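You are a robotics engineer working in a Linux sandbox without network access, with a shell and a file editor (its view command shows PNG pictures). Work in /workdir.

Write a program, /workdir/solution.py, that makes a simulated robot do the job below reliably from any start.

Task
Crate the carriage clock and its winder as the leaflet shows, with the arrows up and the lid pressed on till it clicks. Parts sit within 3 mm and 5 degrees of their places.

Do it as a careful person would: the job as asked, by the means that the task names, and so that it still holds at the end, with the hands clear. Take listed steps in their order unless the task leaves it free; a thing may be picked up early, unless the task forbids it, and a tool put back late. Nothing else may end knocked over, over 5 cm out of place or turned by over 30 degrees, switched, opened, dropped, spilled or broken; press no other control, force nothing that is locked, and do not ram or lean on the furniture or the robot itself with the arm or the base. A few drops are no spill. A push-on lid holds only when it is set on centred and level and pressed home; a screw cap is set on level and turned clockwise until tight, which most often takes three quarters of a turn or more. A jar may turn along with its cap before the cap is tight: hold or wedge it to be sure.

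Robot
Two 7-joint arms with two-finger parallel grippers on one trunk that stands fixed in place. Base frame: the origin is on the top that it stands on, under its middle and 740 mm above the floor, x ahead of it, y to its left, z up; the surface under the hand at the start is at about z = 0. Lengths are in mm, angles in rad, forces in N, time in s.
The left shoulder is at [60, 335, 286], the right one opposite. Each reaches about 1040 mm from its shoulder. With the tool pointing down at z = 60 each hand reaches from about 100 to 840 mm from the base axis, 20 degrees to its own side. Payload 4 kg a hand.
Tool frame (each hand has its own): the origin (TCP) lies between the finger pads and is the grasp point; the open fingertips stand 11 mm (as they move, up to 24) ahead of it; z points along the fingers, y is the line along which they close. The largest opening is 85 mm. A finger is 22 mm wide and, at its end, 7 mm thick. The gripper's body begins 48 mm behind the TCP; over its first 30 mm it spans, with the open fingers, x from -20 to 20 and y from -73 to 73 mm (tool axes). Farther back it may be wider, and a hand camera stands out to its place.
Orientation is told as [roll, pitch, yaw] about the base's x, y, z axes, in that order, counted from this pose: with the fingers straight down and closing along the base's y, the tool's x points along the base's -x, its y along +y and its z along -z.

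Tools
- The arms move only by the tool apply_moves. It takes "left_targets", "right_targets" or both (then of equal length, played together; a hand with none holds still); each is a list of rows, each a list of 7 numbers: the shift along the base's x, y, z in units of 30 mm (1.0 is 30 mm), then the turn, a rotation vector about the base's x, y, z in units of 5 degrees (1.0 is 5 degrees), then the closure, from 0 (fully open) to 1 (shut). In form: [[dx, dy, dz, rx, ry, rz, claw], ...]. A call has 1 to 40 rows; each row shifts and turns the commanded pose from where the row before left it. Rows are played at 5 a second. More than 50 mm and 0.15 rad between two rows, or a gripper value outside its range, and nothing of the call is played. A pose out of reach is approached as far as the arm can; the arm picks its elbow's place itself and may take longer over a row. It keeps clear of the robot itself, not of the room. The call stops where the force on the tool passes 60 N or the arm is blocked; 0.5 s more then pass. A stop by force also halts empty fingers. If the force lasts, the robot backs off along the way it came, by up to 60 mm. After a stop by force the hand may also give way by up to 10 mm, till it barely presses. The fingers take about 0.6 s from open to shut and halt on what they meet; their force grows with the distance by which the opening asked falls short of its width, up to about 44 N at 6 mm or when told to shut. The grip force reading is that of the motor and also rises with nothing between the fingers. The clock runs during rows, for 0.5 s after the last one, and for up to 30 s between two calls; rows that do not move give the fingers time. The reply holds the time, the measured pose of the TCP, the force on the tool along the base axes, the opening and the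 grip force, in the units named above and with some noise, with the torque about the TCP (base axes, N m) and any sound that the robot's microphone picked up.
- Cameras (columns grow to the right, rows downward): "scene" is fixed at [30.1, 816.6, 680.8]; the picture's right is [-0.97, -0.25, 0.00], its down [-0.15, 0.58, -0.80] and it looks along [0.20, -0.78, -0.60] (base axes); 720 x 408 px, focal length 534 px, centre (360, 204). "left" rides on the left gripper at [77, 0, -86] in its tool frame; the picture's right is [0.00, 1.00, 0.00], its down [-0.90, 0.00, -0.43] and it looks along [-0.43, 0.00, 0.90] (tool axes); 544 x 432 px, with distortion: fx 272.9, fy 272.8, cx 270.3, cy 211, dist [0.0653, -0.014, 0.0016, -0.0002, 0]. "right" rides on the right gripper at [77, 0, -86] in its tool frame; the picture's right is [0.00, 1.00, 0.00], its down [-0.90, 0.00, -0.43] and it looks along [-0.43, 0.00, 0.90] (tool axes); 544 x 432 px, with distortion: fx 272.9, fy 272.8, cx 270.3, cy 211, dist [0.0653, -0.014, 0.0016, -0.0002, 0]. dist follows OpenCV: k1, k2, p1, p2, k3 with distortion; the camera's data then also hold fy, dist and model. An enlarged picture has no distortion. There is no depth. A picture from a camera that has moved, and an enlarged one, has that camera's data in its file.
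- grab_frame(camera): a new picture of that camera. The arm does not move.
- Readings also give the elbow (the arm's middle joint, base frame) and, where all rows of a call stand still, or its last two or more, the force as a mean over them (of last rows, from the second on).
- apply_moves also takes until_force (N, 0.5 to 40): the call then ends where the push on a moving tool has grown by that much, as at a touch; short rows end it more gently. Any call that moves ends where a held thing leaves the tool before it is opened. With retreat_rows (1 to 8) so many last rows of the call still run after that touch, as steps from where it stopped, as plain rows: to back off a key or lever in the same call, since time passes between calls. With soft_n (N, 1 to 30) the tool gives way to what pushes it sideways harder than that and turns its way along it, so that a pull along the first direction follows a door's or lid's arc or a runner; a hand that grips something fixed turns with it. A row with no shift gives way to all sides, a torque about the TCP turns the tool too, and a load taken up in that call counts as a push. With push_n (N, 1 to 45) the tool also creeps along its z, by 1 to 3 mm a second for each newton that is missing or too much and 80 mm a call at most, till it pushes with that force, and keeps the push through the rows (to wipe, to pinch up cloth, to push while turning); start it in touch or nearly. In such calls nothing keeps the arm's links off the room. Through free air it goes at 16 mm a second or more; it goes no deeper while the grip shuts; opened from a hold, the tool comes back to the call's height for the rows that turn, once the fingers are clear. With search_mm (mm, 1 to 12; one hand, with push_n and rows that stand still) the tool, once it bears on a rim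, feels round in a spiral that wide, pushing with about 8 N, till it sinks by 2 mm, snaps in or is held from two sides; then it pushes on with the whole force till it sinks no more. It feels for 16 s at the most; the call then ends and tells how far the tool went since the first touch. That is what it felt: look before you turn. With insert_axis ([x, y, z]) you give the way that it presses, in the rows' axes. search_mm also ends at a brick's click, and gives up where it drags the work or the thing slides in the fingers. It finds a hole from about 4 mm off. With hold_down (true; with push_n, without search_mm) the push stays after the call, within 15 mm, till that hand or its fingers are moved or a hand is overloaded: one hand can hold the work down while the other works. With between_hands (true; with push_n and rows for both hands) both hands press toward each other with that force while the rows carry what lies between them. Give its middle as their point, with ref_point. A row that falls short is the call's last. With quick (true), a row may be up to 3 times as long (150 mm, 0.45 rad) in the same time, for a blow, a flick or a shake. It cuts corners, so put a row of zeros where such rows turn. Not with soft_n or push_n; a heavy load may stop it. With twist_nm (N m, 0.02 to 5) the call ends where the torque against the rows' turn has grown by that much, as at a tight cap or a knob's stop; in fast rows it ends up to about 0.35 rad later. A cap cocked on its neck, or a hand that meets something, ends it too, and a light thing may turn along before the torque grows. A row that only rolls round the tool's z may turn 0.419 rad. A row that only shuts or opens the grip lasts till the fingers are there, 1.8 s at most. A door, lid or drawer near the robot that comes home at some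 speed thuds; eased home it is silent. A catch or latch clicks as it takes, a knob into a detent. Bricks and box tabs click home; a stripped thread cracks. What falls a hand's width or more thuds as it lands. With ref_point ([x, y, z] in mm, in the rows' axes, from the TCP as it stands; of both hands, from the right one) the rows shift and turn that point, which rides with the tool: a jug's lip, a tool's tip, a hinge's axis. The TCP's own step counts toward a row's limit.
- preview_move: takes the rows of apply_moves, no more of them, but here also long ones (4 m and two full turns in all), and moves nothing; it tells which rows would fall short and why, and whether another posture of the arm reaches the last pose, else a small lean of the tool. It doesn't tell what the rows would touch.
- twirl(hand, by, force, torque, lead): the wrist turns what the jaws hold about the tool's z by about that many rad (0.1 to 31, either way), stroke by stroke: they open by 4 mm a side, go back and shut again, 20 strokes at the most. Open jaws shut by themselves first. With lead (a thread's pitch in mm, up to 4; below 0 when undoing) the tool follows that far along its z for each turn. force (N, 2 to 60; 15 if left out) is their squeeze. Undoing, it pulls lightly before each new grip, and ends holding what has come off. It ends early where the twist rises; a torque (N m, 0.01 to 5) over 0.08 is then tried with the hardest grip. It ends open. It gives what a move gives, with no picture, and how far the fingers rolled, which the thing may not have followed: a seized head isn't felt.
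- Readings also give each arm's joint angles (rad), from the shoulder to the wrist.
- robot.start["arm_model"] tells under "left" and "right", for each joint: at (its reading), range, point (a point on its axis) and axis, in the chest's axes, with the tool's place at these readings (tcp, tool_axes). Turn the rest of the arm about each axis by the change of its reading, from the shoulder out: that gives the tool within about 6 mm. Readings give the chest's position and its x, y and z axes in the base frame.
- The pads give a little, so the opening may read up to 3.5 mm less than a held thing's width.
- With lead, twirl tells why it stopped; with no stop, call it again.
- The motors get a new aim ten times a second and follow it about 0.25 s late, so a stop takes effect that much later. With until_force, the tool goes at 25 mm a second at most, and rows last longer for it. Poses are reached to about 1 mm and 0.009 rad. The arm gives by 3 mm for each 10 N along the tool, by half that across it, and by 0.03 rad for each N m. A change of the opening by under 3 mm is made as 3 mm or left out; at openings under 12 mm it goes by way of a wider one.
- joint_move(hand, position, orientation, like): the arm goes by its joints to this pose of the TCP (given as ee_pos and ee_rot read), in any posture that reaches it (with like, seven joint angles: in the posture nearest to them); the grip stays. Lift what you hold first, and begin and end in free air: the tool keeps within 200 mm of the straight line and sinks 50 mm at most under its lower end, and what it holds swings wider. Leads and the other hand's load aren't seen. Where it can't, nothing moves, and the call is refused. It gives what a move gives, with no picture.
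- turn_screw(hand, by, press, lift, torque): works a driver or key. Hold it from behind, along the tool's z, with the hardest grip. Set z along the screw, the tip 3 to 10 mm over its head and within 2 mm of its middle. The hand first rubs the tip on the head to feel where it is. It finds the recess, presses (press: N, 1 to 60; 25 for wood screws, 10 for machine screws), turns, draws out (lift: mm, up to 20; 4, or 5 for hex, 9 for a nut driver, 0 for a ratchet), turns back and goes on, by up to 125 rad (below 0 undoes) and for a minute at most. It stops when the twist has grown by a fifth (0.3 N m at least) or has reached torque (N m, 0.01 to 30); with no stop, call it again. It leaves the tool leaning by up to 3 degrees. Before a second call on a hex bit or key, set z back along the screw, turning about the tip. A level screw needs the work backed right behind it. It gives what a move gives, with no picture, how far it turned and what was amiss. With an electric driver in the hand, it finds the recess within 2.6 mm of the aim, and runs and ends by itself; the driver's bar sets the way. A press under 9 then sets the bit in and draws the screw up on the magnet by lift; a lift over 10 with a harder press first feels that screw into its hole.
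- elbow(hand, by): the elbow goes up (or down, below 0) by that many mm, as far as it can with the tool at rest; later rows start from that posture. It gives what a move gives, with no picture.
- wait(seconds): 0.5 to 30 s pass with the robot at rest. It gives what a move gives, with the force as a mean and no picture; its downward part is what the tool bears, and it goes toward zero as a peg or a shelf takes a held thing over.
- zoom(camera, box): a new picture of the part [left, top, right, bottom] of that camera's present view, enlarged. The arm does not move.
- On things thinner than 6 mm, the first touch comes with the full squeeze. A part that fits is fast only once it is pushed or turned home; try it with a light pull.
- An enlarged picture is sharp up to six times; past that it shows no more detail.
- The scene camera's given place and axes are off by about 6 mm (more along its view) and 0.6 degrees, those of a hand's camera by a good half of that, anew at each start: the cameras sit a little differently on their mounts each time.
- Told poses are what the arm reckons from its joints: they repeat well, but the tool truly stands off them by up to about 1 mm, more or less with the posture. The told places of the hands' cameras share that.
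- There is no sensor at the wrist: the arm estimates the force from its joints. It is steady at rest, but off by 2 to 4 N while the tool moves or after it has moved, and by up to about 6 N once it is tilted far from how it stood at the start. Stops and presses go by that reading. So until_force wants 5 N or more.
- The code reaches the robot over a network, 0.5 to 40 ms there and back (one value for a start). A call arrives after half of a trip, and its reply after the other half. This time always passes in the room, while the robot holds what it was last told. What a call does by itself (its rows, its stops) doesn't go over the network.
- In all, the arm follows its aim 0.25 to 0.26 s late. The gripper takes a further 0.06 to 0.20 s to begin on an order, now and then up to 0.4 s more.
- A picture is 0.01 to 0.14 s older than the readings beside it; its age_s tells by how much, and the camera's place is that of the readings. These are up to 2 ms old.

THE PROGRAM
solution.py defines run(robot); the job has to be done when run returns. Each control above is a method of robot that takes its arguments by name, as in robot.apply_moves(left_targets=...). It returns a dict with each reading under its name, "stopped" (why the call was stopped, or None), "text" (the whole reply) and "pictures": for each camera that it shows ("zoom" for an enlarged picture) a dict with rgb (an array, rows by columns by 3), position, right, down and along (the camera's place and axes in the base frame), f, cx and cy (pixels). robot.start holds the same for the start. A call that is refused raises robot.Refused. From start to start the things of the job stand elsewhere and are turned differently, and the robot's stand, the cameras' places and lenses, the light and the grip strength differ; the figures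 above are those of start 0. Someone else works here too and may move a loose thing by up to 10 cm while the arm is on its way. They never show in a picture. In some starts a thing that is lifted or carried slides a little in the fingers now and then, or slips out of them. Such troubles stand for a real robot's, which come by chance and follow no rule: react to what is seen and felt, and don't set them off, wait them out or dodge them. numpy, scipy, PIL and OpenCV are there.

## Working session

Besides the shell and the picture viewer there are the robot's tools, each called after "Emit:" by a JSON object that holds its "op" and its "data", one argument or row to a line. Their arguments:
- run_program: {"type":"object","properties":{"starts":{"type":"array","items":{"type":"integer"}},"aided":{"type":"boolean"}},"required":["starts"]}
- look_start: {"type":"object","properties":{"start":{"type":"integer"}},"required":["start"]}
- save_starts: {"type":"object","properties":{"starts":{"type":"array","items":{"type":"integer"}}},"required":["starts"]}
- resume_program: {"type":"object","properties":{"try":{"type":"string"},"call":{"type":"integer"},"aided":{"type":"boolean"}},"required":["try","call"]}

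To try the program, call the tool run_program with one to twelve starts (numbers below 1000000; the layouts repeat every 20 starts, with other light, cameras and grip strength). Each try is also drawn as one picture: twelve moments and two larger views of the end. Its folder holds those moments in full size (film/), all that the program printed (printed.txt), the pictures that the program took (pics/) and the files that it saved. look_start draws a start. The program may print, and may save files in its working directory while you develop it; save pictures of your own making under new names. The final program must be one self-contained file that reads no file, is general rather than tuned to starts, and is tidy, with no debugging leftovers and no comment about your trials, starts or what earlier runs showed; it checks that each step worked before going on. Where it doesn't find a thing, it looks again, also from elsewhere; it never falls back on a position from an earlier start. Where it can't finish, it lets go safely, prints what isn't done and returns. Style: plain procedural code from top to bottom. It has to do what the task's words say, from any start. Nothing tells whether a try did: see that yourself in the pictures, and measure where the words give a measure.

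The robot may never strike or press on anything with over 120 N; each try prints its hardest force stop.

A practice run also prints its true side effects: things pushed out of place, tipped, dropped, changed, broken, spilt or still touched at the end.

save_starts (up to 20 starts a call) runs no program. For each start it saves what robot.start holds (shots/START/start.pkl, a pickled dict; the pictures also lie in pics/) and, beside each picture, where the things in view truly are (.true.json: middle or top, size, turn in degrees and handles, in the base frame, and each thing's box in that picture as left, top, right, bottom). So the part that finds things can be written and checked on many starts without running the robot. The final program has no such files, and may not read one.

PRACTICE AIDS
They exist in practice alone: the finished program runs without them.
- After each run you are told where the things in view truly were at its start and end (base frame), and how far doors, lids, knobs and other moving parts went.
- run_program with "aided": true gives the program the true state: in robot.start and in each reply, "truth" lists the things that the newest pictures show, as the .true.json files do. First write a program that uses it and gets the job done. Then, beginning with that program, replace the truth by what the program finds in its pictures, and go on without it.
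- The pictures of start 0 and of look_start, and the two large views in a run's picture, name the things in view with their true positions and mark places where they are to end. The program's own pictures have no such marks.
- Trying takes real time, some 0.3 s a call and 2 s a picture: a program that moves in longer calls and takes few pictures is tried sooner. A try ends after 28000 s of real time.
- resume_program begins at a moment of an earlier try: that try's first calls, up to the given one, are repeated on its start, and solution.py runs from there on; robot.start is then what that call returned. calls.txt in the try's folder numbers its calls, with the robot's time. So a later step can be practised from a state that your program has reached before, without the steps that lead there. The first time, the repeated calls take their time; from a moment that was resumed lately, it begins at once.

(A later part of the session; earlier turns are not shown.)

```bash
cd /workdir; ls; ls dev runs; wc -l dev/*.py; cat dev/a_head.py dev/b_geom.py dev/c_parts.py
```

```text
dev
pics
runs
shots
solution.py
start0
dev:
a_head.py
b_geom.py
c_parts.py
d_arm.py
g_plan.py
lib0.py
mont.py
ortho.py
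x_exp.py
x_exp2.py
x_util.py

runs:
002_start17
003_start17
004_start17
005_start17
006_start2
007_start2
008_start2
009_start2
   14 dev/a_head.py
   93 dev/b_geom.py
   74 dev/c_parts.py
  186 dev/d_arm.py
   56 dev/g_plan.py
   67 dev/lib0.py
    9 dev/mont.py
   20 dev/ortho.py
   43 dev/x_exp.py
   34 dev/x_exp2.py
   28 dev/x_util.py
  624 total
"""Crates a carriage clock and its winder: bed, winder, clock, cap, posts, panels, lid.

Poses are 4 x 4 matrices in the robot's base frame, lengths are in mm. A part's own frame lies at
the middle of its bounding box, x along its long side, z up. The crate's frame lies on the bench
under the middle of the crate base, x to the robot's right, y away from the robot.
"""
import itertools

import cv2
import numpy as np
from scipy.spatial.transform import Rotation

X, Y, Z = np.eye(3)
SIDES = (-1, 1)


# ---------------------------------------------------------------- poses and boxes

def pose(place=(0, 0, 0), axes=np.eye(3)):
    matrix = np.eye(4)
    matrix[:3, :3], matrix[:3, 3] = axes, place
    return matrix


def turn(vector):
    return Rotation.from_rotvec(vector).as_matrix()


def spin(degrees, axis=Z):
    return pose(axes=turn(np.radians(degrees) * axis))


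def inverse(frame):
    return pose(-frame[:3, :3].T @ frame[:3, 3], frame[:3, :3].T)


def carry(frame, points):
    return np.asarray(points, float) @ frame[:3, :3].T + frame[:3, 3]


def unit(vectors):
    return vectors / (np.linalg.norm(vectors, axis=-1, keepdims=True) + 1e-12)


def difference(start, end):
    """The shift and the rotation vector that lead from one pose to another."""
    return end[:3, 3] - start[:3, 3], Rotation.from_matrix(end[:3, :3] @ start[:3, :3].T).as_rotvec()


def apart(one, other):
    """How far two poses differ, in mm and in degrees."""
    shift, rotation = difference(one, other)
    return np.linalg.norm(shift), np.degrees(np.linalg.norm(rotation))


def tilt_of(frame):
    return np.degrees(np.arccos(np.clip(frame[2, 2], -1, 1)))


def yaw_of(frame):
    return np.degrees(np.arctan2(frame[1, 0], frame[0, 0]))


def box(middle, size):
    return (*middle, *(np.array(size) / 2))


def span(x, y, z):
    return box([np.mean(x), np.mean(y), np.mean(z)], [np.ptp(x), np.ptp(y), np.ptp(z)])


def placed(frame, boxes):
    """Boxes given in a frame, as rows of middle, half sizes and axes in the base frame."""
    boxes = np.array(boxes, float).reshape(-1, 6)
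    return np.hstack([carry(frame, boxes[:, :3]), boxes[:, 3:], np.tile(frame[:3, :3].ravel(), (len(boxes), 1))])


def moved(frames, boxes):
    """Placed boxes carried by each of several frames."""
    result = np.empty((len(frames), *boxes.shape))
    result[..., :3] = boxes[:, :3] @ frames[:, :3, :3].transpose(0, 2, 1) + frames[:, None, :3, 3]
    result[..., 3:6] = boxes[:, 3:6]
    result[..., 6:] = (frames[:, None, :3, :3] @ boxes[:, 6:].reshape(-1, 3, 3)).reshape(len(frames), -1, 9)
    return result


def distances(points, boxes):
    """From each point to each box."""
    local = np.einsum('pbj,bjk->pbk', points[:, None] - boxes[:, :3], boxes[:, 6:].reshape(-1, 3, 3))
    return np.linalg.norm(np.maximum(np.abs(local) - boxes[:, 3:6], 0), axis=2)


def clearance(frames, boxes, obstacles, enough=25):
    """For each frame, the least gap between the boxes that it carries and the obstacles."""
    mine = moved(frames, boxes).reshape(-1, 15)
    near, other = np.nonzero(distances(mine[:, :3], obstacles)
                             < np.linalg.norm(mine[:, 3:6], axis=1)[:, None] + enough)
    a, b = mine[near], obstacles[other]
    axes_a, axes_b = (v[:, 6:].reshape(-1, 3, 3).transpose(0, 2, 1) for v in (a, b))
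    lines = unit(np.concatenate([axes_a, axes_b, np.cross(axes_a[:, :, None], axes_b[:, None]).reshape(-1, 9, 3)], 1))
    gaps = (np.abs(lines @ (b[:, :3] - a[:, :3])[..., None])
            - np.abs(lines @ axes_a.transpose(0, 2, 1)) @ a[:, 3:6, None]
            - np.abs(lines @ axes_b.transpose(0, 2, 1)) @ b[:, 3:6, None])[..., 0]
    gaps[np.linalg.norm(lines, axis=2) < 0.99] = -np.inf
    least = np.full(len(frames), float(enough))
    np.minimum.at(least, near // len(boxes), gaps.max(1))
    return least


# ---------------------------------------------------------------- the parts and the room

MAT, DECK, RIM = 14, 54, 148        # heights of the board's mat, the base's deck and the posts' tops
SOCKETS = [(72 * a, 43 * b) for b in (1, -1) for a in (1, -1)]


def tray(outer, inner, z):
    """Four walls round an opening; outer and inner are half sizes."""
    return ([span((s * inner[0], s * outer[0]), (-outer[1], outer[1]), z) for s in SIDES]
            + [span((-inner[0], inner[0]), (s * inner[1], s * outer[1]), z) for s in SIDES])


# size: bounding box; holds: closing axis, width and the point for the middle of the pads
KINDS = {
    'bed': dict(size=(118, 58, 30), holds=[(Y, 58, (x, 0, 5)) for x in (0, -20, 20, -40, 40)]),
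    'winder': dict(size=(24, 7, 50), holds=[(Y, 4, (0, 0, 19)), (X, 24, (0, 0, 20))]),
    'clock': dict(size=(62, 40, 72), holds=[(Y, 40, (x, 0, z)) for x in (0, -14, 14) for z in (22, 30)]
                  + [(X, 62, (0, y, z)) for y in (0, -8, 8) for z in (12, 22, 30)]),
    'cap': dict(size=(84, 58, 23), holds=[(Y, 58, (x, 0, z)) for x in (0, -18, 18) for z in (2, 6)]),
    'post': dict(size=(20, 20, 119), holds=[(axis, 20, (0, 0, z)) for axis in (X, Y) for z in (42, 25)]),
    'long panel': dict(size=(134, 5, 94), holds=[(Y, 5, (0, 0, 41))]),
    'short panel': dict(size=(76, 5, 94), holds=[(Y, 5, (0, 0, 34))]),
    'lid': dict(size=(176, 118, 34), holds=[(Y, 20, (x, 0, z)) for x in (0, -15, 15) for z in (12, 16)]),
}
for shape in KINDS.values():
    shape['hull'] = [box((0, 0, 0), shape['size'])]
KINDS['winder']['hull'] = [span((-12, 12), (-2, 2), (5, 25)), span((-3.5, 3.5), (-3.5, 3.5), (-25, 5))]
KINDS['lid']['hull'] = [span((-88, 88), (-59, 59), (-17, -1)), span((-55, 55), (-10, 10), (-1, 17))]

# name: kind, its place in the finished crate, and where the job board keeps it (None: it lies loose)
PARTS = {
    'foam bed': ('bed', pose((0, 0, DECK + 15)), None),
    'winder': ('winder', pose((47, 0, 89)), pose((-345, -85, 43))),
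    'clock': ('clock', pose((0, 0, 100)), None),
    'foam cap': ('cap', pose((0, 0, 135.5)), None),
    **{f'post {i + 1}': ('post', pose((*SOCKETS[i], RIM - 59.5)), pose((-170 - 65 * i, 100, 77.5))) for i in range(4)},
    'far panel': ('long panel', pose((0, 43, DECK + 47)), pose((210, 60, MAT + 47))),
    'near panel': ('long panel', pose((0, -43, DECK + 47)), pose((210, 115, MAT + 47))),
    'left panel': ('short panel', pose((-72, 0, DECK + 47)) @ spin(90), pose((355, 60, MAT + 47))),
    'right panel': ('short panel', pose((72, 0, DECK + 47)) @ spin(90), pose((355, 115, MAT + 47))),
    'lid': ('lid', pose((0, 0, RIM + 9)), None),
}

BOARD = span((-440, 440), (-155, 155), (0, MAT))
FIXTURES = ([span((-92, 92), (-63, 63), (MAT, DECK))]
            + [span((s * 62, s * 101), (t * 33, t * 72), (MAT, 30)) for s in SIDES for t in SIDES]
            + [box((-170 - 65 * i, 100, 22), (34, 34, 16)) for i in range(4)] + [box((-345, -85, 22), (22, 22, 16))]
            + [box((x + s * reach, y, 20), (16, 20, 12)) for x, reach in ((210, 45), (355, 19)) for y in (60, 115)
               for s in SIDES])
ROOM = np.vstack([
    placed(pose(), [span((-900, 900), (130, 420), (625, 1200)), span((-600, 600), (142, 420), (592, 625)),  # shelf
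                    span((-900, 900), (400, 500), (0, 1200)), span((820, 900), (-900, 500), (0, 1200)),     # walls
                    span((-800, -590), (-160, 160), (0, 80)), span((540, 760), (-160, 160), (0, 110))]),    # cloths
    placed(pose((0, 172, 0)) @ spin(-27, X), [span((-320, 320), (0, 10), (0, 300))])])                      # leaflet
BENCH = placed(pose(), [span((-1500, 1500), (-1500, 1500), (-50, 0))])
ROBOT = placed(pose(), [box((60, 330 * s, 170), (96, 96, 340)) for s in SIDES]
               + [box((0, 0, 50), (90, 90, 100)), span((-90, 65), (-32, 32), (70, 130)), span((-110, 35), (-25, 25), (130, 420))])

state = {}      # 'crate': its pose; 'parts': the poses of the parts found; 'left', 'right': the hands


def shape_of(name):
    return KINDS[PARTS[name][0]]


def obstacles(without=(), floor=True):
    """Everything known that stands still, as placed boxes."""
    found = [ROBOT] + [BENCH] * floor
    if state['crate'] is not None:
        found += [moved(state['crate'][None], ROOM)[0], placed(state['crate'], FIXTURES + [BOARD] * floor)]
    found += [placed(frame, shape_of(name)['hull']) for name, frame in state['parts'].items() if name not in without]
    return np.vstack(found)
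```

```bash
cd /workdir; cat dev/d_arm.py dev/g_plan.py
```

```text
# ---------------------------------------------------------------- the arms

HANDS = {'left': 1, 'right': -1}
DOWN = np.diag([-1.0, 1.0, -1.0])   # the tool's axes at roll, pitch and yaw of zero
UPPER_ARM, FOREARM, WRIST = 420.8, 314.3, 309.5
STROKE = 85


def fingertip(opening):
    """How far the fingertips stand ahead of the TCP."""
    return np.sqrt(57.15 ** 2 - (opening / 2 - 5) ** 2) - 32.1


def gripper(opening):
    """The hand as boxes in the tool frame."""
    tip, half = fingertip(opening), opening / 2
    boxes = [span((-20, 20), (-40, 40), (-78, -48)), span((-39, 39), (-42, 42), (-170, -78)),
             span((-58, -28), (-16, 16), (-115, -73)), span((60, 103), (-16, 16), (-119, -75)),
             span((30, 86), (-46, 46), (-168, -132))]
    for s in SIDES:
        boxes += [span((-11, 11), (s * half, s * (half + 7.5)), (tip - 6, tip)),
                  span((-11, 11), (s * half, s * (half + 15)), (tip - 39, tip - 6)),
                  span((-18, 18), (s * half, s * (half + 36)), (tip - 66, tip - 39)),
                  span((-18, 18), (s * 30, s * max(half + 35, 66)), (tip - 106, tip - 60))]
    return placed(pose(), boxes)


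def posture(hand, tools):
    """The joint angles that reach tool poses with the elbow up, and their least margin to a joint's end (rad)."""
    side = HANDS[hand]
    reach = tools[:, :3, 3] - WRIST * tools[:, :3, 2] - (60, 330 * side, 286)
    length = np.linalg.norm(reach, axis=1)
    heading = np.arctan2(reach[:, 1], reach[:, 0])
    bend = np.arccos(np.clip((length ** 2 - UPPER_ARM ** 2 - FOREARM ** 2) / (2 * UPPER_ARM * FOREARM), -1, 1))
    lean = np.arccos(reach[:, 2] / length) - np.arctan2(FOREARM * np.sin(bend), UPPER_ARM + FOREARM * np.cos(bend))
    local = Rotation.from_euler('ZY', np.c_[heading, lean + bend]).inv().as_matrix() @ tools[:, :3, :3]
    swing = np.arctan2(local[:, 1, 2], local[:, 0, 2])
    nod = np.arccos(np.clip(local[:, 2, 2], -1, 1))
    roll = np.arctan2(-local[:, 2, 1], local[:, 2, 0])
    margin = np.min([2 - np.abs(heading), 3 * (2.53 - bend), bend - 0.25, 1.9 - np.abs(swing), 2.04 - nod, nod - 0.05,
                     3.05 - np.abs(roll)], axis=0)
    return np.c_[-side * heading, lean, 0 * lean, bend, side * swing, nod, side * roll], margin


def forward(hand, joints):
    """The tool poses for joint angles, and points along the arm from the shoulder to the hand."""
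    side = HANDS[hand]
    angles = joints * (-side, 1, side, 1, side, 1, side) + (0, 0, 0, 0, 0, 0, np.pi)
    upper = Rotation.from_euler('ZYZ', angles[:, :3]).as_matrix()
    fore = upper @ Rotation.from_euler('YZ', angles[:, 3:5]).as_matrix()
    shoulder = np.tile((60.0, 330 * side, 286), (len(joints), 1))
    elbow = shoulder + UPPER_ARM * upper[:, :, 2]
    wrist = elbow + FOREARM * fore[:, :, 2]
    tools = np.tile(np.eye(4), (len(joints), 1, 1))
    tools[:, :3, :3] = fore @ Rotation.from_euler('YZ', angles[:, 5:]).as_matrix()
    tools[:, :3, 3] = wrist + WRIST * tools[:, :3, 2]
    points = [np.linspace(shoulder, elbow, 7)[3:], np.linspace(elbow, wrist, 7)[1:],
              np.linspace(wrist, wrist + 140 * tools[:, :3, 2], 4)[1:]]
    return tools, np.concatenate(points).transpose(1, 0, 2)


def arm_gaps(points, boxes):
    """For each posture, the gap between the arm's links and the boxes."""
    return distances(points.reshape(-1, 3), boxes).min(1).reshape(len(points), -1).min(1) - 48


def arm_fits(hand, tools, boxes):
    """For each tool pose, whether the arm reaches it with its links clear of the boxes."""
    joints, margin = posture(hand, tools)
    return (margin > 0.15) & (arm_gaps(forward(hand, joints)[1], boxes) > 8)


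def other(hand):
    return 'left' if hand == 'right' else 'right'


def arm_boxes(hand):
    """An arm as it stands, for the other one to keep clear of."""
    points = forward(hand, state[hand]['joints'][None])[1][0]
    return np.vstack([placed(pose(), [box(point, (110, 110, 110)) for point in points]),
                      moved(state[hand]['at'][None], hand_boxes(hand))[0]])


def hand_boxes(hand):
    """The hand with what it holds, in the tool frame."""
    arm = state[hand]
    boxes = gripper(arm['opening'])
    if arm['load']:
        boxes = np.vstack([boxes, placed(arm['grip'], shape_of(arm['load'])['hull'])])
    return boxes


def note(reply):
    """Keeps the readings of a reply."""
    for hand in HANDS:
        axes = Rotation.from_euler('xyz', reply[hand + '_ee_rot']).as_matrix() @ DOWN
        state[hand].update(at=pose(reply[hand + '_ee_pos'], axes), opening=reply[hand + '_opening'],
                           force=np.array(reply[hand + '_contact_force']), joints=np.array(reply[hand + '_joint angles']))
    return reply


def shift_hand(robot, hand, target, step=25, rest=0, opening=None, **options):
    """A straight move in rows of at most step mm, then so many rows at rest. Returns the reply."""
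    arm = state[hand]
    if opening is not None:
        arm['closure'] = float(np.clip(1 - opening / STROKE, 0, 1))
    shift, rotation = difference(arm['aim'], target)
    count = min(int(max(np.linalg.norm(shift) / step, np.linalg.norm(rotation) / 0.1)) + 1, 40 - rest)
    row = [*(shift / 30 / count).tolist(), *(np.degrees(rotation) / 5 / count).tolist(), arm['closure']]
    rows = [row] * count + [[0.0] * 6 + row[6:]] * rest
    reply = note(robot.apply_moves(**{hand + '_targets': rows}, **options))
    arm['aim'] = arm['at'] if reply['stopped'] or 'out of reach' in reply['text'] else target
    return reply


def set_fingers(robot, hand, opening):
    return shift_hand(robot, hand, state[hand]['aim'], opening=opening)


def sweep(hand, start, end):
    """Tool poses and arm points along a move by the joints; None if the robot would take another way."""
    count = int(np.abs(end - start).max() / 0.03) + 2
    tools, points = forward(hand, np.linspace(start, end, count))
    places = tools[:, :3, 3]
    along = unit(places[-1] - places[0])
    astray = (places - places[0]) - np.outer(np.clip((places - places[0]) @ along, 0, None), along)
    if np.linalg.norm(astray, axis=1).max() > 160 or places[:, 2].min() < min(places[0, 2], places[-1, 2]) - 35:
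        return None
    return tools, points


def route(hand, end, boxes, world, tries=150):
    """Poses by way of which the joints take a hand to the end, clear of the world; None if none are found."""
    start = state[hand]['at']
    chance = np.random.default_rng(0)
    level = max(start[2, 3], end[2, 3])
    plans = [[]]
    for height in level + np.array([0, 30, 60, 100, 150]):
        rise, fall = ([raised(v, height - v[2, 3])] * bool(height > v[2, 3] + 10) for v in (start, end))
        plans += [rise, fall, rise + fall]
    for _ in range(tries):
        share = chance.uniform(0.1, 0.9)
        via = (1 - share) * start[:3, 3] + share * end[:3, 3] + chance.normal(0, 100, 3)
        via[2] = chance.uniform(min(start[2, 3], end[2, 3]), level + 150)
        rise, fall = ([raised(v, via[2] - v[2, 3])] * bool(via[2] > v[2, 3] + 10 and chance.random() < 0.5)
                      for v in (start, end))
        plans.append(rise + [pose(via, (start, end)[chance.integers(2)][:3, :3])] + fall)
    tight = clearance(np.array([start, end]), boxes, world) - 1.5
    arm_tight = min(arm_gaps(forward(hand, state[hand]['joints'][None])[1], world)[0] - 2, 6)
    for corners in plans:
        joints, margin = posture(hand, np.array([*corners, end]))
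        legs = [sweep(hand, a, b) for a, b in zip([state[hand]['joints'], *joints], joints)]
        if margin.min() < 0.05 or any(leg is None for leg in legs):
            continue
        tools, points = (np.concatenate(column) for column in zip(*legs))
        needed = np.min([gap + np.linalg.norm(tools[:, :3, 3] - v[:3, 3], axis=1) / 15
                         for gap, v in zip(tight, (start, end))], axis=0).clip(None, 15)
        if arm_gaps(points, world).min() > arm_tight and (clearance(tools, boxes, world) >= needed).all():
            return [*corners, end]
    return None


def travel(robot, hand, target):
    """Takes a hand to a pose through free air. Returns whether it got there."""
    arm = state[hand]
    if max(apart(arm['at'], target)) < 2:
        return True
    corners = route(hand, target, hand_boxes(hand), np.vstack([obstacles([arm['load']]), arm_boxes(other(hand))]))
    for corner in corners or []:
        try:
            reply = note(robot.joint_move(
                hand=hand, position=corner[:3, 3].tolist(), like=posture(hand, corner[None])[0][0].tolist(),
                orientation=Rotation.from_matrix(corner[:3, :3] @ DOWN).as_euler('xyz').tolist()))
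        except robot.Refused:
            return False
        arm['aim'] = arm['at'] if reply['stopped'] else corner
        if reply['stopped']:
            return False
    return corners is not None


def upright(place, yaw, pitch=0):
    """A tool pose with the fingers down."""
    return pose(place, (spin(yaw) @ spin(pitch, Y))[:3, :3] @ DOWN)


# ---------------------------------------------------------------- choosing a grasp

def raised(frames, height):
    return pose((0, 0, height)) @ frames


def backed(tools, length):
    return tools @ pose((0, 0, -length))


def grasps(name):
    """Ways to hold a part, grouped by width: the tool's poses in the part's frame and what each costs."""
    shape, groups = shape_of(name), {}
    for rank, (axis, width, point) in enumerate(shape['holds']):
        for angle, flip in itertools.product(range(-180, 180, 15), SIDES):
            ahead = turn(np.radians(angle) * axis) @ -Z
            tool = pose(point - ahead * (fingertip(width) - 10), np.c_[np.cross(flip * axis, ahead), flip * axis, ahead])
            groups.setdefault(width, []).append((tool, 0.15 * rank))
    for width, group in groups.items():
        tools, costs = (np.array(column) for column in zip(*group))
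        clear = clearance(tools, gripper(width + 4), placed(pose(), shape['hull'])) > 1
        yield width, tools[clear], costs[clear]


def slant(tools):
    return np.degrees(np.arccos(np.clip(-tools[..., 2, 2], -1, 1)))


def choices(name, goal, depth, short=0):
    """Grasps that can take a part from where it is to the goal, best first, as (hand, grasp, width, opening)."""
    world, around = obstacles([name]), obstacles([name], floor=False)
    found = []
    for width, tools, costs in grasps(name):
        picks, puts = state['parts'][name] @ tools, raised(goal @ tools, short)
        keep = (slant(picks) < 62) & (slant(puts) < 62)
        tools, costs, picks, puts = tools[keep], costs[keep], picks[keep], puts[keep]
        if not keep.any():
            continue
        costs = costs + slant(puts) / 10 + slant(picks) / 25
        stops = [picks, backed(picks, 50), raised(picks, 45), puts, backed(puts, 40), raised(puts, depth + 10)]
        at_goal = np.min([clearance(backed(puts, v), gripper(width + 8), world) for v in (0, 20, 40)], axis=0)
        for slack in (22, 14, 8):
            opening = min(width + slack, STROKE)
            room = np.min([clearance(backed(picks, v), gripper(opening), around) for v in (0, 25, 50)], axis=0)
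            fits = (room > 2) & (at_goal > 1) & (clearance(picks, gripper(width), world) > 1)
            for hand in HANDS:
                margin = np.min([posture(hand, stop)[1] for stop in stops], axis=0)
                good = fits & np.all([arm_fits(hand, stop, world) for stop in stops], axis=0)
                rolls = [state[hand]['joints'][6]] + [posture(hand, stop)[0][:, 6] for stop in (picks, puts)]
                total = 0.1 * (np.abs(rolls[1] - rolls[0]) + np.abs(rolls[2] - rolls[1]))
                total += costs + (22 - slack) / 20 + np.maximum(8 - room, 0) / 4 + 3 * np.maximum(0.5 - margin, 0)
                found += [(total[i] + 0.5 * (hand != state['busy']), hand, tools[i], width, opening)
                          for i in np.flatnonzero(good)]
    return [entry[1:] for entry in sorted(found, key=lambda entry: entry[0])]
```

```bash
cd /workdir; cat dev/x_util.py dev/x_exp.py; ls runs/009_start2; cat runs/009_start2/calls.txt | cut -c1-200 | head -150
```

```text
import pickle, time
from PIL import Image
NOM=pose((77,0,-86),np.array([[0,1,0],[-0.9031,0,-0.4295],[-0.4295,0,0.9031]]).T)
def say(tag,h,r):
    extra=[l[:200] for l in r['text'].split('\n') if not l.startswith(('stopped in row','left_','right_','chest','t:','left joints','right joints'))]
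    print(tag,'STOP'*bool(r['stopped']),r['t'],r[h+'_ee_pos'],r[h+'_contact_force'],r[h+'_opening'],r[h+'_finger_force'],np.round(r[h+'_joint angles'],2),extra)
    state['truth']=r.get('truth')
def snap(robot,h,name,pt,size):
    v=carry(inverse(state[h]['at']@NOM),pt); u=270.3+272.9*v[0]/v[2]; w=211+272.9*v[1]/v[2]
    hw=min(271,max(46,272.9*size/2/v[2])); hh=hw*432/544
    u=np.clip(u,hw,544-hw); w=np.clip(w,hh,432-hh)
    z=robot.zoom(camera=h,box=[int(u-hw),int(w-hh),int(u+hw),int(w+hh)])
    p=dict(z['pictures']['zoom']); p['tool']=state[h]['at']; p['truth']=z.get('truth')
    Image.fromarray(p['rgb']).save(name+'.png'); pickle.dump(p,open(name+'.pkl','wb')); return p
TN={'foam bed':'foam bed','clock':'carriage clock','foam cap':'foam cap','lid':'crate lid','winder':'clock winder'}
def truth_init(robot):
    T=robot.start['truth']; b=[t for t in T if t['name']=='crate base'][0]
    state.clear(); state.update(crate=pose((*b['centre'][:2],0))@spin(-90),parts={},busy='left',left=dict(load=None,closure=0.),right=dict(load=None,closure=0.))
    note(robot.start)
    for h in HANDS: state[h]['aim']=state[h]['at']
    for n,(k,g,r) in PARTS.items():
        if r is not None: state['parts'][n]=state['crate']@r
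        else:
            t=[t for t in T if t['name']==TN[n]][0]; state['parts'][n]=pose(t['centre'])@spin(t['yaw'])
def park_pose(h): return upright((290,470*HANDS[h],280),90*HANDS[h]+(0 if h=='left' else 0))
def show(name):
    print('   ',[(t['name'],t['centre'],t['yaw'],t['tilt'],t['foot_top_z']) for t in state['truth'] if name in t['name']])

def run(robot):
    truth_init(robot)
    for h in HANDS:
        print(travel(robot,h,park_pose(h)))
    depth={'bed':8,'winder':25,'clock':22,'cap':14,'post':27,'long panel':96,'short panel':96,'lid':10}
    for name,(kind,g,_) in PARTS.items():
        goal=state['crate']@g; short=14 if kind=='long panel' else 0
        t=time.time(); c=choices(name,goal,depth[kind],short); hand,G,w,op=c[0]
        print('=====',name,len(c),round(time.time()-t,2),hand,G[:3,3].round(),G[:3,2].round(2),w,op)
        other='left' if hand=='right' else 'right'; tag=name.replace(' ','_')
        travel(robot,other,park_pose(other)); state['busy']=hand
        P=state['parts'][name]@G
        print(travel(robot,hand,backed(P,50))); snap(robot,hand,tag+'_pre',state['parts'][name][:3,3],max(KINDS[kind]['size'])*1.3)
        set_fingers(robot,hand,op); shift_hand(robot,hand,P,15); say('grip',hand,set_fingers(robot,hand,w-10 if kind in('bed','cap') else 0))
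        state[hand].update(load=name,grip=inverse(G))
        say('lift',hand,shift_hand(robot,hand,raised(P,45),15))
        if name in ('foam cap','lid','post 1','left panel','winder','clock'):
            C=np.array([270,HANDS[hand]*100,300.]); s=HANDS[hand]
            O=upright((0,0,0),90*s,-75); O=pose(np.array([270,s*100-s*230,215])-O[:3,:3]@NOM[:3,3],O[:3,:3])
            U=pose(C+[0,0,20])@spin(0 if kind!='short panel' else 30)@G
            if not arm_fits(hand,U[None],obstacles())[0]: U=pose(C+[0,0,20])@spin(180)@G
            print('obs',travel(robot,hand,U)); print(travel(robot,other,O))
            size=KINDS[kind]['size']; cen=(U@inverse(G))[:3,3]
            snap(robot,other,tag+'_o1',cen,max(size)*1.4); snap(robot,other,tag+'_o2',cen-[0,0,size[2]/2],50); snap(robot,other,tag+'_o3',cen-[size[0]/2-10,0,size[2]/2],70)
            if kind in('cap','lid'):
                U2=pose(cen)@spin(-40*s,X)@pose(-cen)@U
                print('obs2',travel(robot,hand,U2)); snap(robot,other,tag+'_o4',cen,max(size)*1.3); snap(robot,other,tag+'_o5',carry(U2@inverse(G),[size[0]/2-12,s*size[1]/2-s*12,-size[2]/2]),70)
                travel(robot,hand,U)
            travel(robot,other,park_pose(other))
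        Q=goal@G
        print(travel(robot,hand,raised(Q,depth[kind]+8))); pass
        snap(robot,hand,tag+'_hov',goal[:3,3]+[0,0,depth[kind]],max(KINDS[kind]['size'])*1.5)
        r=shift_hand(robot,hand,raised(Q,short-(3 if not short else 0)),8,until_force=8); say('ins %s'%Q[:3,3].round(1),hand,r); show(name.split()[-1] if kind!='post' else 'post')
        if state[hand]['at'][2,3]>Q[2,3]+short+3:
            r=shift_hand(robot,hand,state[hand]['aim'],rest=1,push_n=10,search_mm=3,insert_axis=[0,0,-1]); say('search',hand,r); state[hand]['aim']=state[hand]['at']
            if state[hand]['at'][2,3]>Q[2,3]+short+3:
                r=shift_hand(robot,hand,pose((0,0,Q[2,3]+short-2-state[hand]['aim'][2,3]))@state[hand]['aim'],8,until_force=8); say('ins2',hand,r)
        if not short:
            r=shift_hand(robot,hand,state[hand]['aim'],rest=5,push_n=25,insert_axis=[0,0,-1]); say('push',hand,r)
        say('open',hand,set_fingers(robot,hand,w+10)); state[hand]['load']=None; state['parts'][name]=goal
        say('up',hand,shift_hand(robot,hand,backed(state[hand]['aim'],45),15)); snap(robot,hand,tag+'_done',goal[:3,3],max(KINDS[kind]['size'])*1.5)
        say('',hand,set_fingers(robot,hand,w+10));show(name.split()[-1] if kind!='post' else 'post')
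calls.txt
clock_done.pkl
clock_done.png
clock_hov.pkl
clock_hov.png
clock_o1.pkl
clock_o1.png
clock_o2.pkl
clock_o2.png
clock_o3.pkl
clock_o3.png
clock_pre.pkl
clock_pre.png
film
film.png
foam_bed_done.pkl
foam_bed_done.png
foam_bed_hov.pkl
foam_bed_hov.png
foam_bed_pre.pkl
foam_bed_pre.png
foam_cap_done.pkl
foam_cap_done.png
foam_cap_hov.pkl
foam_cap_hov.png
foam_cap_o1.pkl
foam_cap_o1.png
foam_cap_o2.pkl
foam_cap_o2.png
foam_cap_o3.pkl
foam_cap_o3.png
foam_cap_o4.pkl
foam_cap_o4.png
foam_cap_o5.pkl
foam_cap_o5.png
foam_cap_pre.pkl
foam_cap_pre.png
pics
post_1_done.pkl
post_1_done.png
post_1_hov.pkl
post_1_hov.png
post_1_o1.pkl
post_1_o1.png
post_1_o2.pkl
post_1_o2.png
post_1_o3.pkl
post_1_o3.png
post_1_pre.pkl
post_1_pre.png
post_2_done.pkl
post_2_done.png
post_2_hov.pkl
post_2_hov.png
post_2_pre.pkl
post_2_pre.png
post_3_done.pkl
post_3_done.png
post_3_hov.pkl
post_3_hov.png
post_3_pre.pkl
post_3_pre.png
post_4_done.pkl
post_4_done.png
post_4_hov.pkl
post_4_hov.png
post_4_pre.pkl
post_4_pre.png
printed.txt
solution.py
winder_done.pkl
winder_done.png
winder_hov.pkl
winder_hov.png
winder_o1.pkl
winder_o1.png
winder_o2.pkl
winder_o2.png
winder_o3.pkl
winder_o3.png
winder_pre.pkl
winder_pre.png
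1 3.2 s joint_move
2 9.0 s joint_move
3 13.9 s joint_move
4 14.8 s joint_move
5 18.5 s joint_move
6 20.9 s joint_move
7 20.9 s zoom
8 21.9 s apply_moves
9 23.2 s apply_moves
10 24.3 s apply_moves
11 25.6 s apply_moves
12 35.2 s joint_move
13 37.2 s joint_move
14 39.0 s joint_move
15 39.0 s zoom
16 40.7 s apply_moves
17 42.9 s apply_moves
18 44.9 s apply_moves
19 46.2 s apply_moves
20 46.2 s zoom
21 47.0 s apply_moves
22 48.3 s joint_move
23 56.3 s joint_move
24 57.4 s joint_move
25 57.4 s zoom
26 58.6 s apply_moves
27 59.9 s apply_moves
28 61.5 s apply_moves
29 62.8 s apply_moves
30 70.3 s joint_move
31 70.4 s zoom
32 70.6 s zoom
33 70.7 s zoom
34 75.9 s joint_move
35 75.9 s zoom
36 78.2 s apply_moves
37 79.9 s apply_moves
38 82.1 s apply_moves
39 83.2 s apply_moves
40 83.2 s zoom
41 84.0 s apply_moves
42 86.0 s joint_move
43 93.1 s joint_move
44 94.2 s joint_move
45 94.2 s zoom
46 95.4 s apply_moves
47 96.7 s apply_moves
48 98.1 s apply_moves
49 99.4 s apply_moves
50 102.3 s zoom
51 102.4 s zoom
52 102.5 s zoom
53 106.2 s zoom
54 109.6 s apply_moves
55 111.3 s apply_moves
56 113.1 s apply_moves
57 114.4 s apply_moves
58 114.4 s zoom
59 115.2 s apply_moves
60 124.0 s joint_move
61 126.5 s joint_move
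62 126.5 s zoom
63 127.5 s apply_moves
64 128.8 s apply_moves
65 129.9 s apply_moves
66 131.2 s apply_moves
67 135.5 s joint_move
68 135.7 s zoom
69 135.8 s zoom
70 135.9 s zoom
71 139.8 s joint_move
72 139.8 s zoom
73 139.9 s zoom
74 143.8 s joint_move
75 153.0 s joint_move
76 153.0 s zoom
77 154.7 s apply_moves
78 156.4 s apply_moves
79 157.3 s apply_moves
80 158.6 s apply_moves
81 158.6 s zoom
82 159.4 s apply_moves
83 161.9 s joint_move
84 163.9 s zoom
85 164.9 s apply_moves
86 171.4 s apply_moves
87 172.5 s apply_moves
88 173.8 s apply_moves
89 175.5 s zoom
90 175.6 s zoom
91 175.8 s zoom
92 179.0 s joint_move
93 179.7 s zoom
94 188.3 s apply_moves
95 190.0 s apply_moves
96 192.0 s apply_moves
97 193.1 s apply_moves
98 193.2 s zoom
99 194.0 s apply_moves
100 197.0 s joint_move
101 201.8 s joint_move
102 203.1 s joint_move
103 203.1 s zoom
104 204.1 s apply_moves
105 205.4 s apply_moves
106 207.0 s apply_moves
107 207.9 s apply_moves
108 210.0 s joint_move
109 210.0 s zoom
110 212.1 s apply_moves
111 213.8 s apply_moves
112 214.9 s apply_moves
113 216.4 s apply_moves
114 216.4 s zoom
115 217.2 s apply_moves
116 220.0 s joint_move
117 221.0 s joint_move
118 223.6 s joint_move
119 223.6 s zoom
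120 224.6 s apply_moves
121 225.9 s apply_moves
122 227.3 s apply_moves
123 228.6 s apply_moves
124 232.1 s joint_move
125 234.3 s joint_move
126 234.3 s zoom
127 236.7 s apply_moves
128 238.4 s apply_moves
129 240.4 s apply_moves
130 241.7 s apply_moves
131 241.7 s zoom
132 242.6 s apply_moves
133 245.6 s joint_move
134 246.6 s joint_move
135 250.9 s joint_move
136 250.9 s zoom
137 252.0 s apply_moves
138 253.3 s apply_moves
139 254.4 s apply_moves
140 255.7 s apply_moves
141 259.1 s joint_move
142 259.1 s zoom
143 260.3 s apply_moves
144 277.4 s apply_moves
145 278.4 s apply_moves
146 280.1 s apply_moves
147 281.8 s apply_moves
148 282.9 s apply_moves
149 282.9 s zoom
150 283.8 s apply_moves
```

View /workdir/runs/009_start2/film.png

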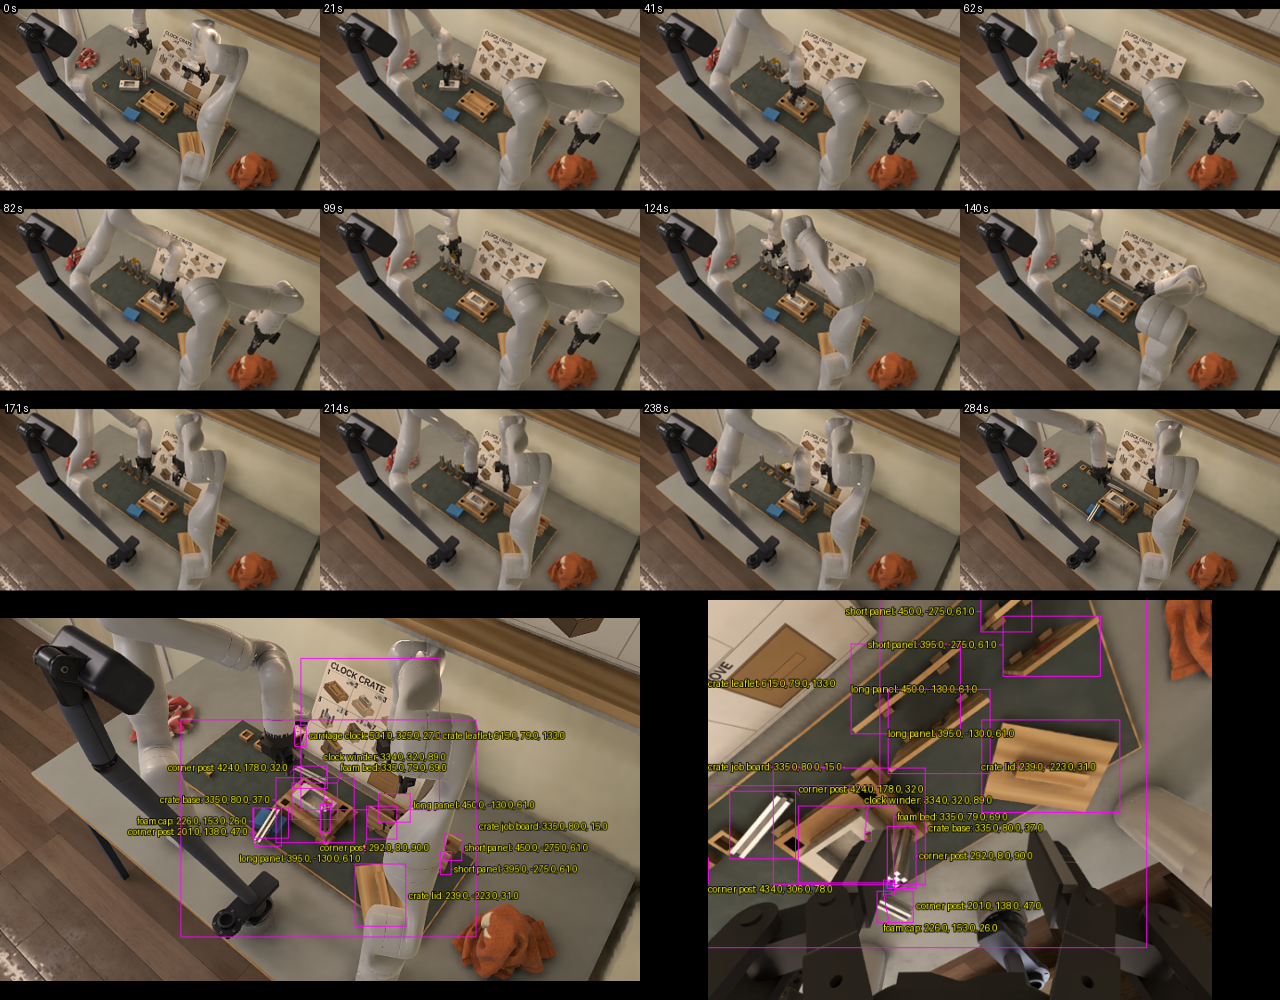

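```bash
cd /workdir; python3 dev/mont.py /tmp/m1.png 3 runs/009_start2/{foam_bed_pre,foam_bed_hov,foam_bed_done,winder_pre,winder_hov,winder_done,winder_o1,post_3_pre,post_3_hov,post_3_done,post_4_hov,post_4_done}.png; ls start0/pics; cat dev/mont.py
```

```text
000_left.json
000_left.png
000_right.json
000_right.png
000_scene.json
000_scene.png
import sys
from PIL import Image, ImageDraw
out=sys.argv[1]; cols=int(sys.argv[2]); fs=sys.argv[3:]
ims=[Image.open(f).convert('RGB') for f in fs]
w=max(i.width for i in ims); h=max(i.height for i in ims)
M=Image.new('RGB',(w*cols,h*((len(ims)+cols-1)//cols)))
for k,(i,f) in enumerate(zip(ims,fs)):
    ImageDraw.Draw(i).text((3,3),f[-28:],fill=(255,255,0)); M.paste(i,(k%cols*w,k//cols*h))
M.save(out)
```

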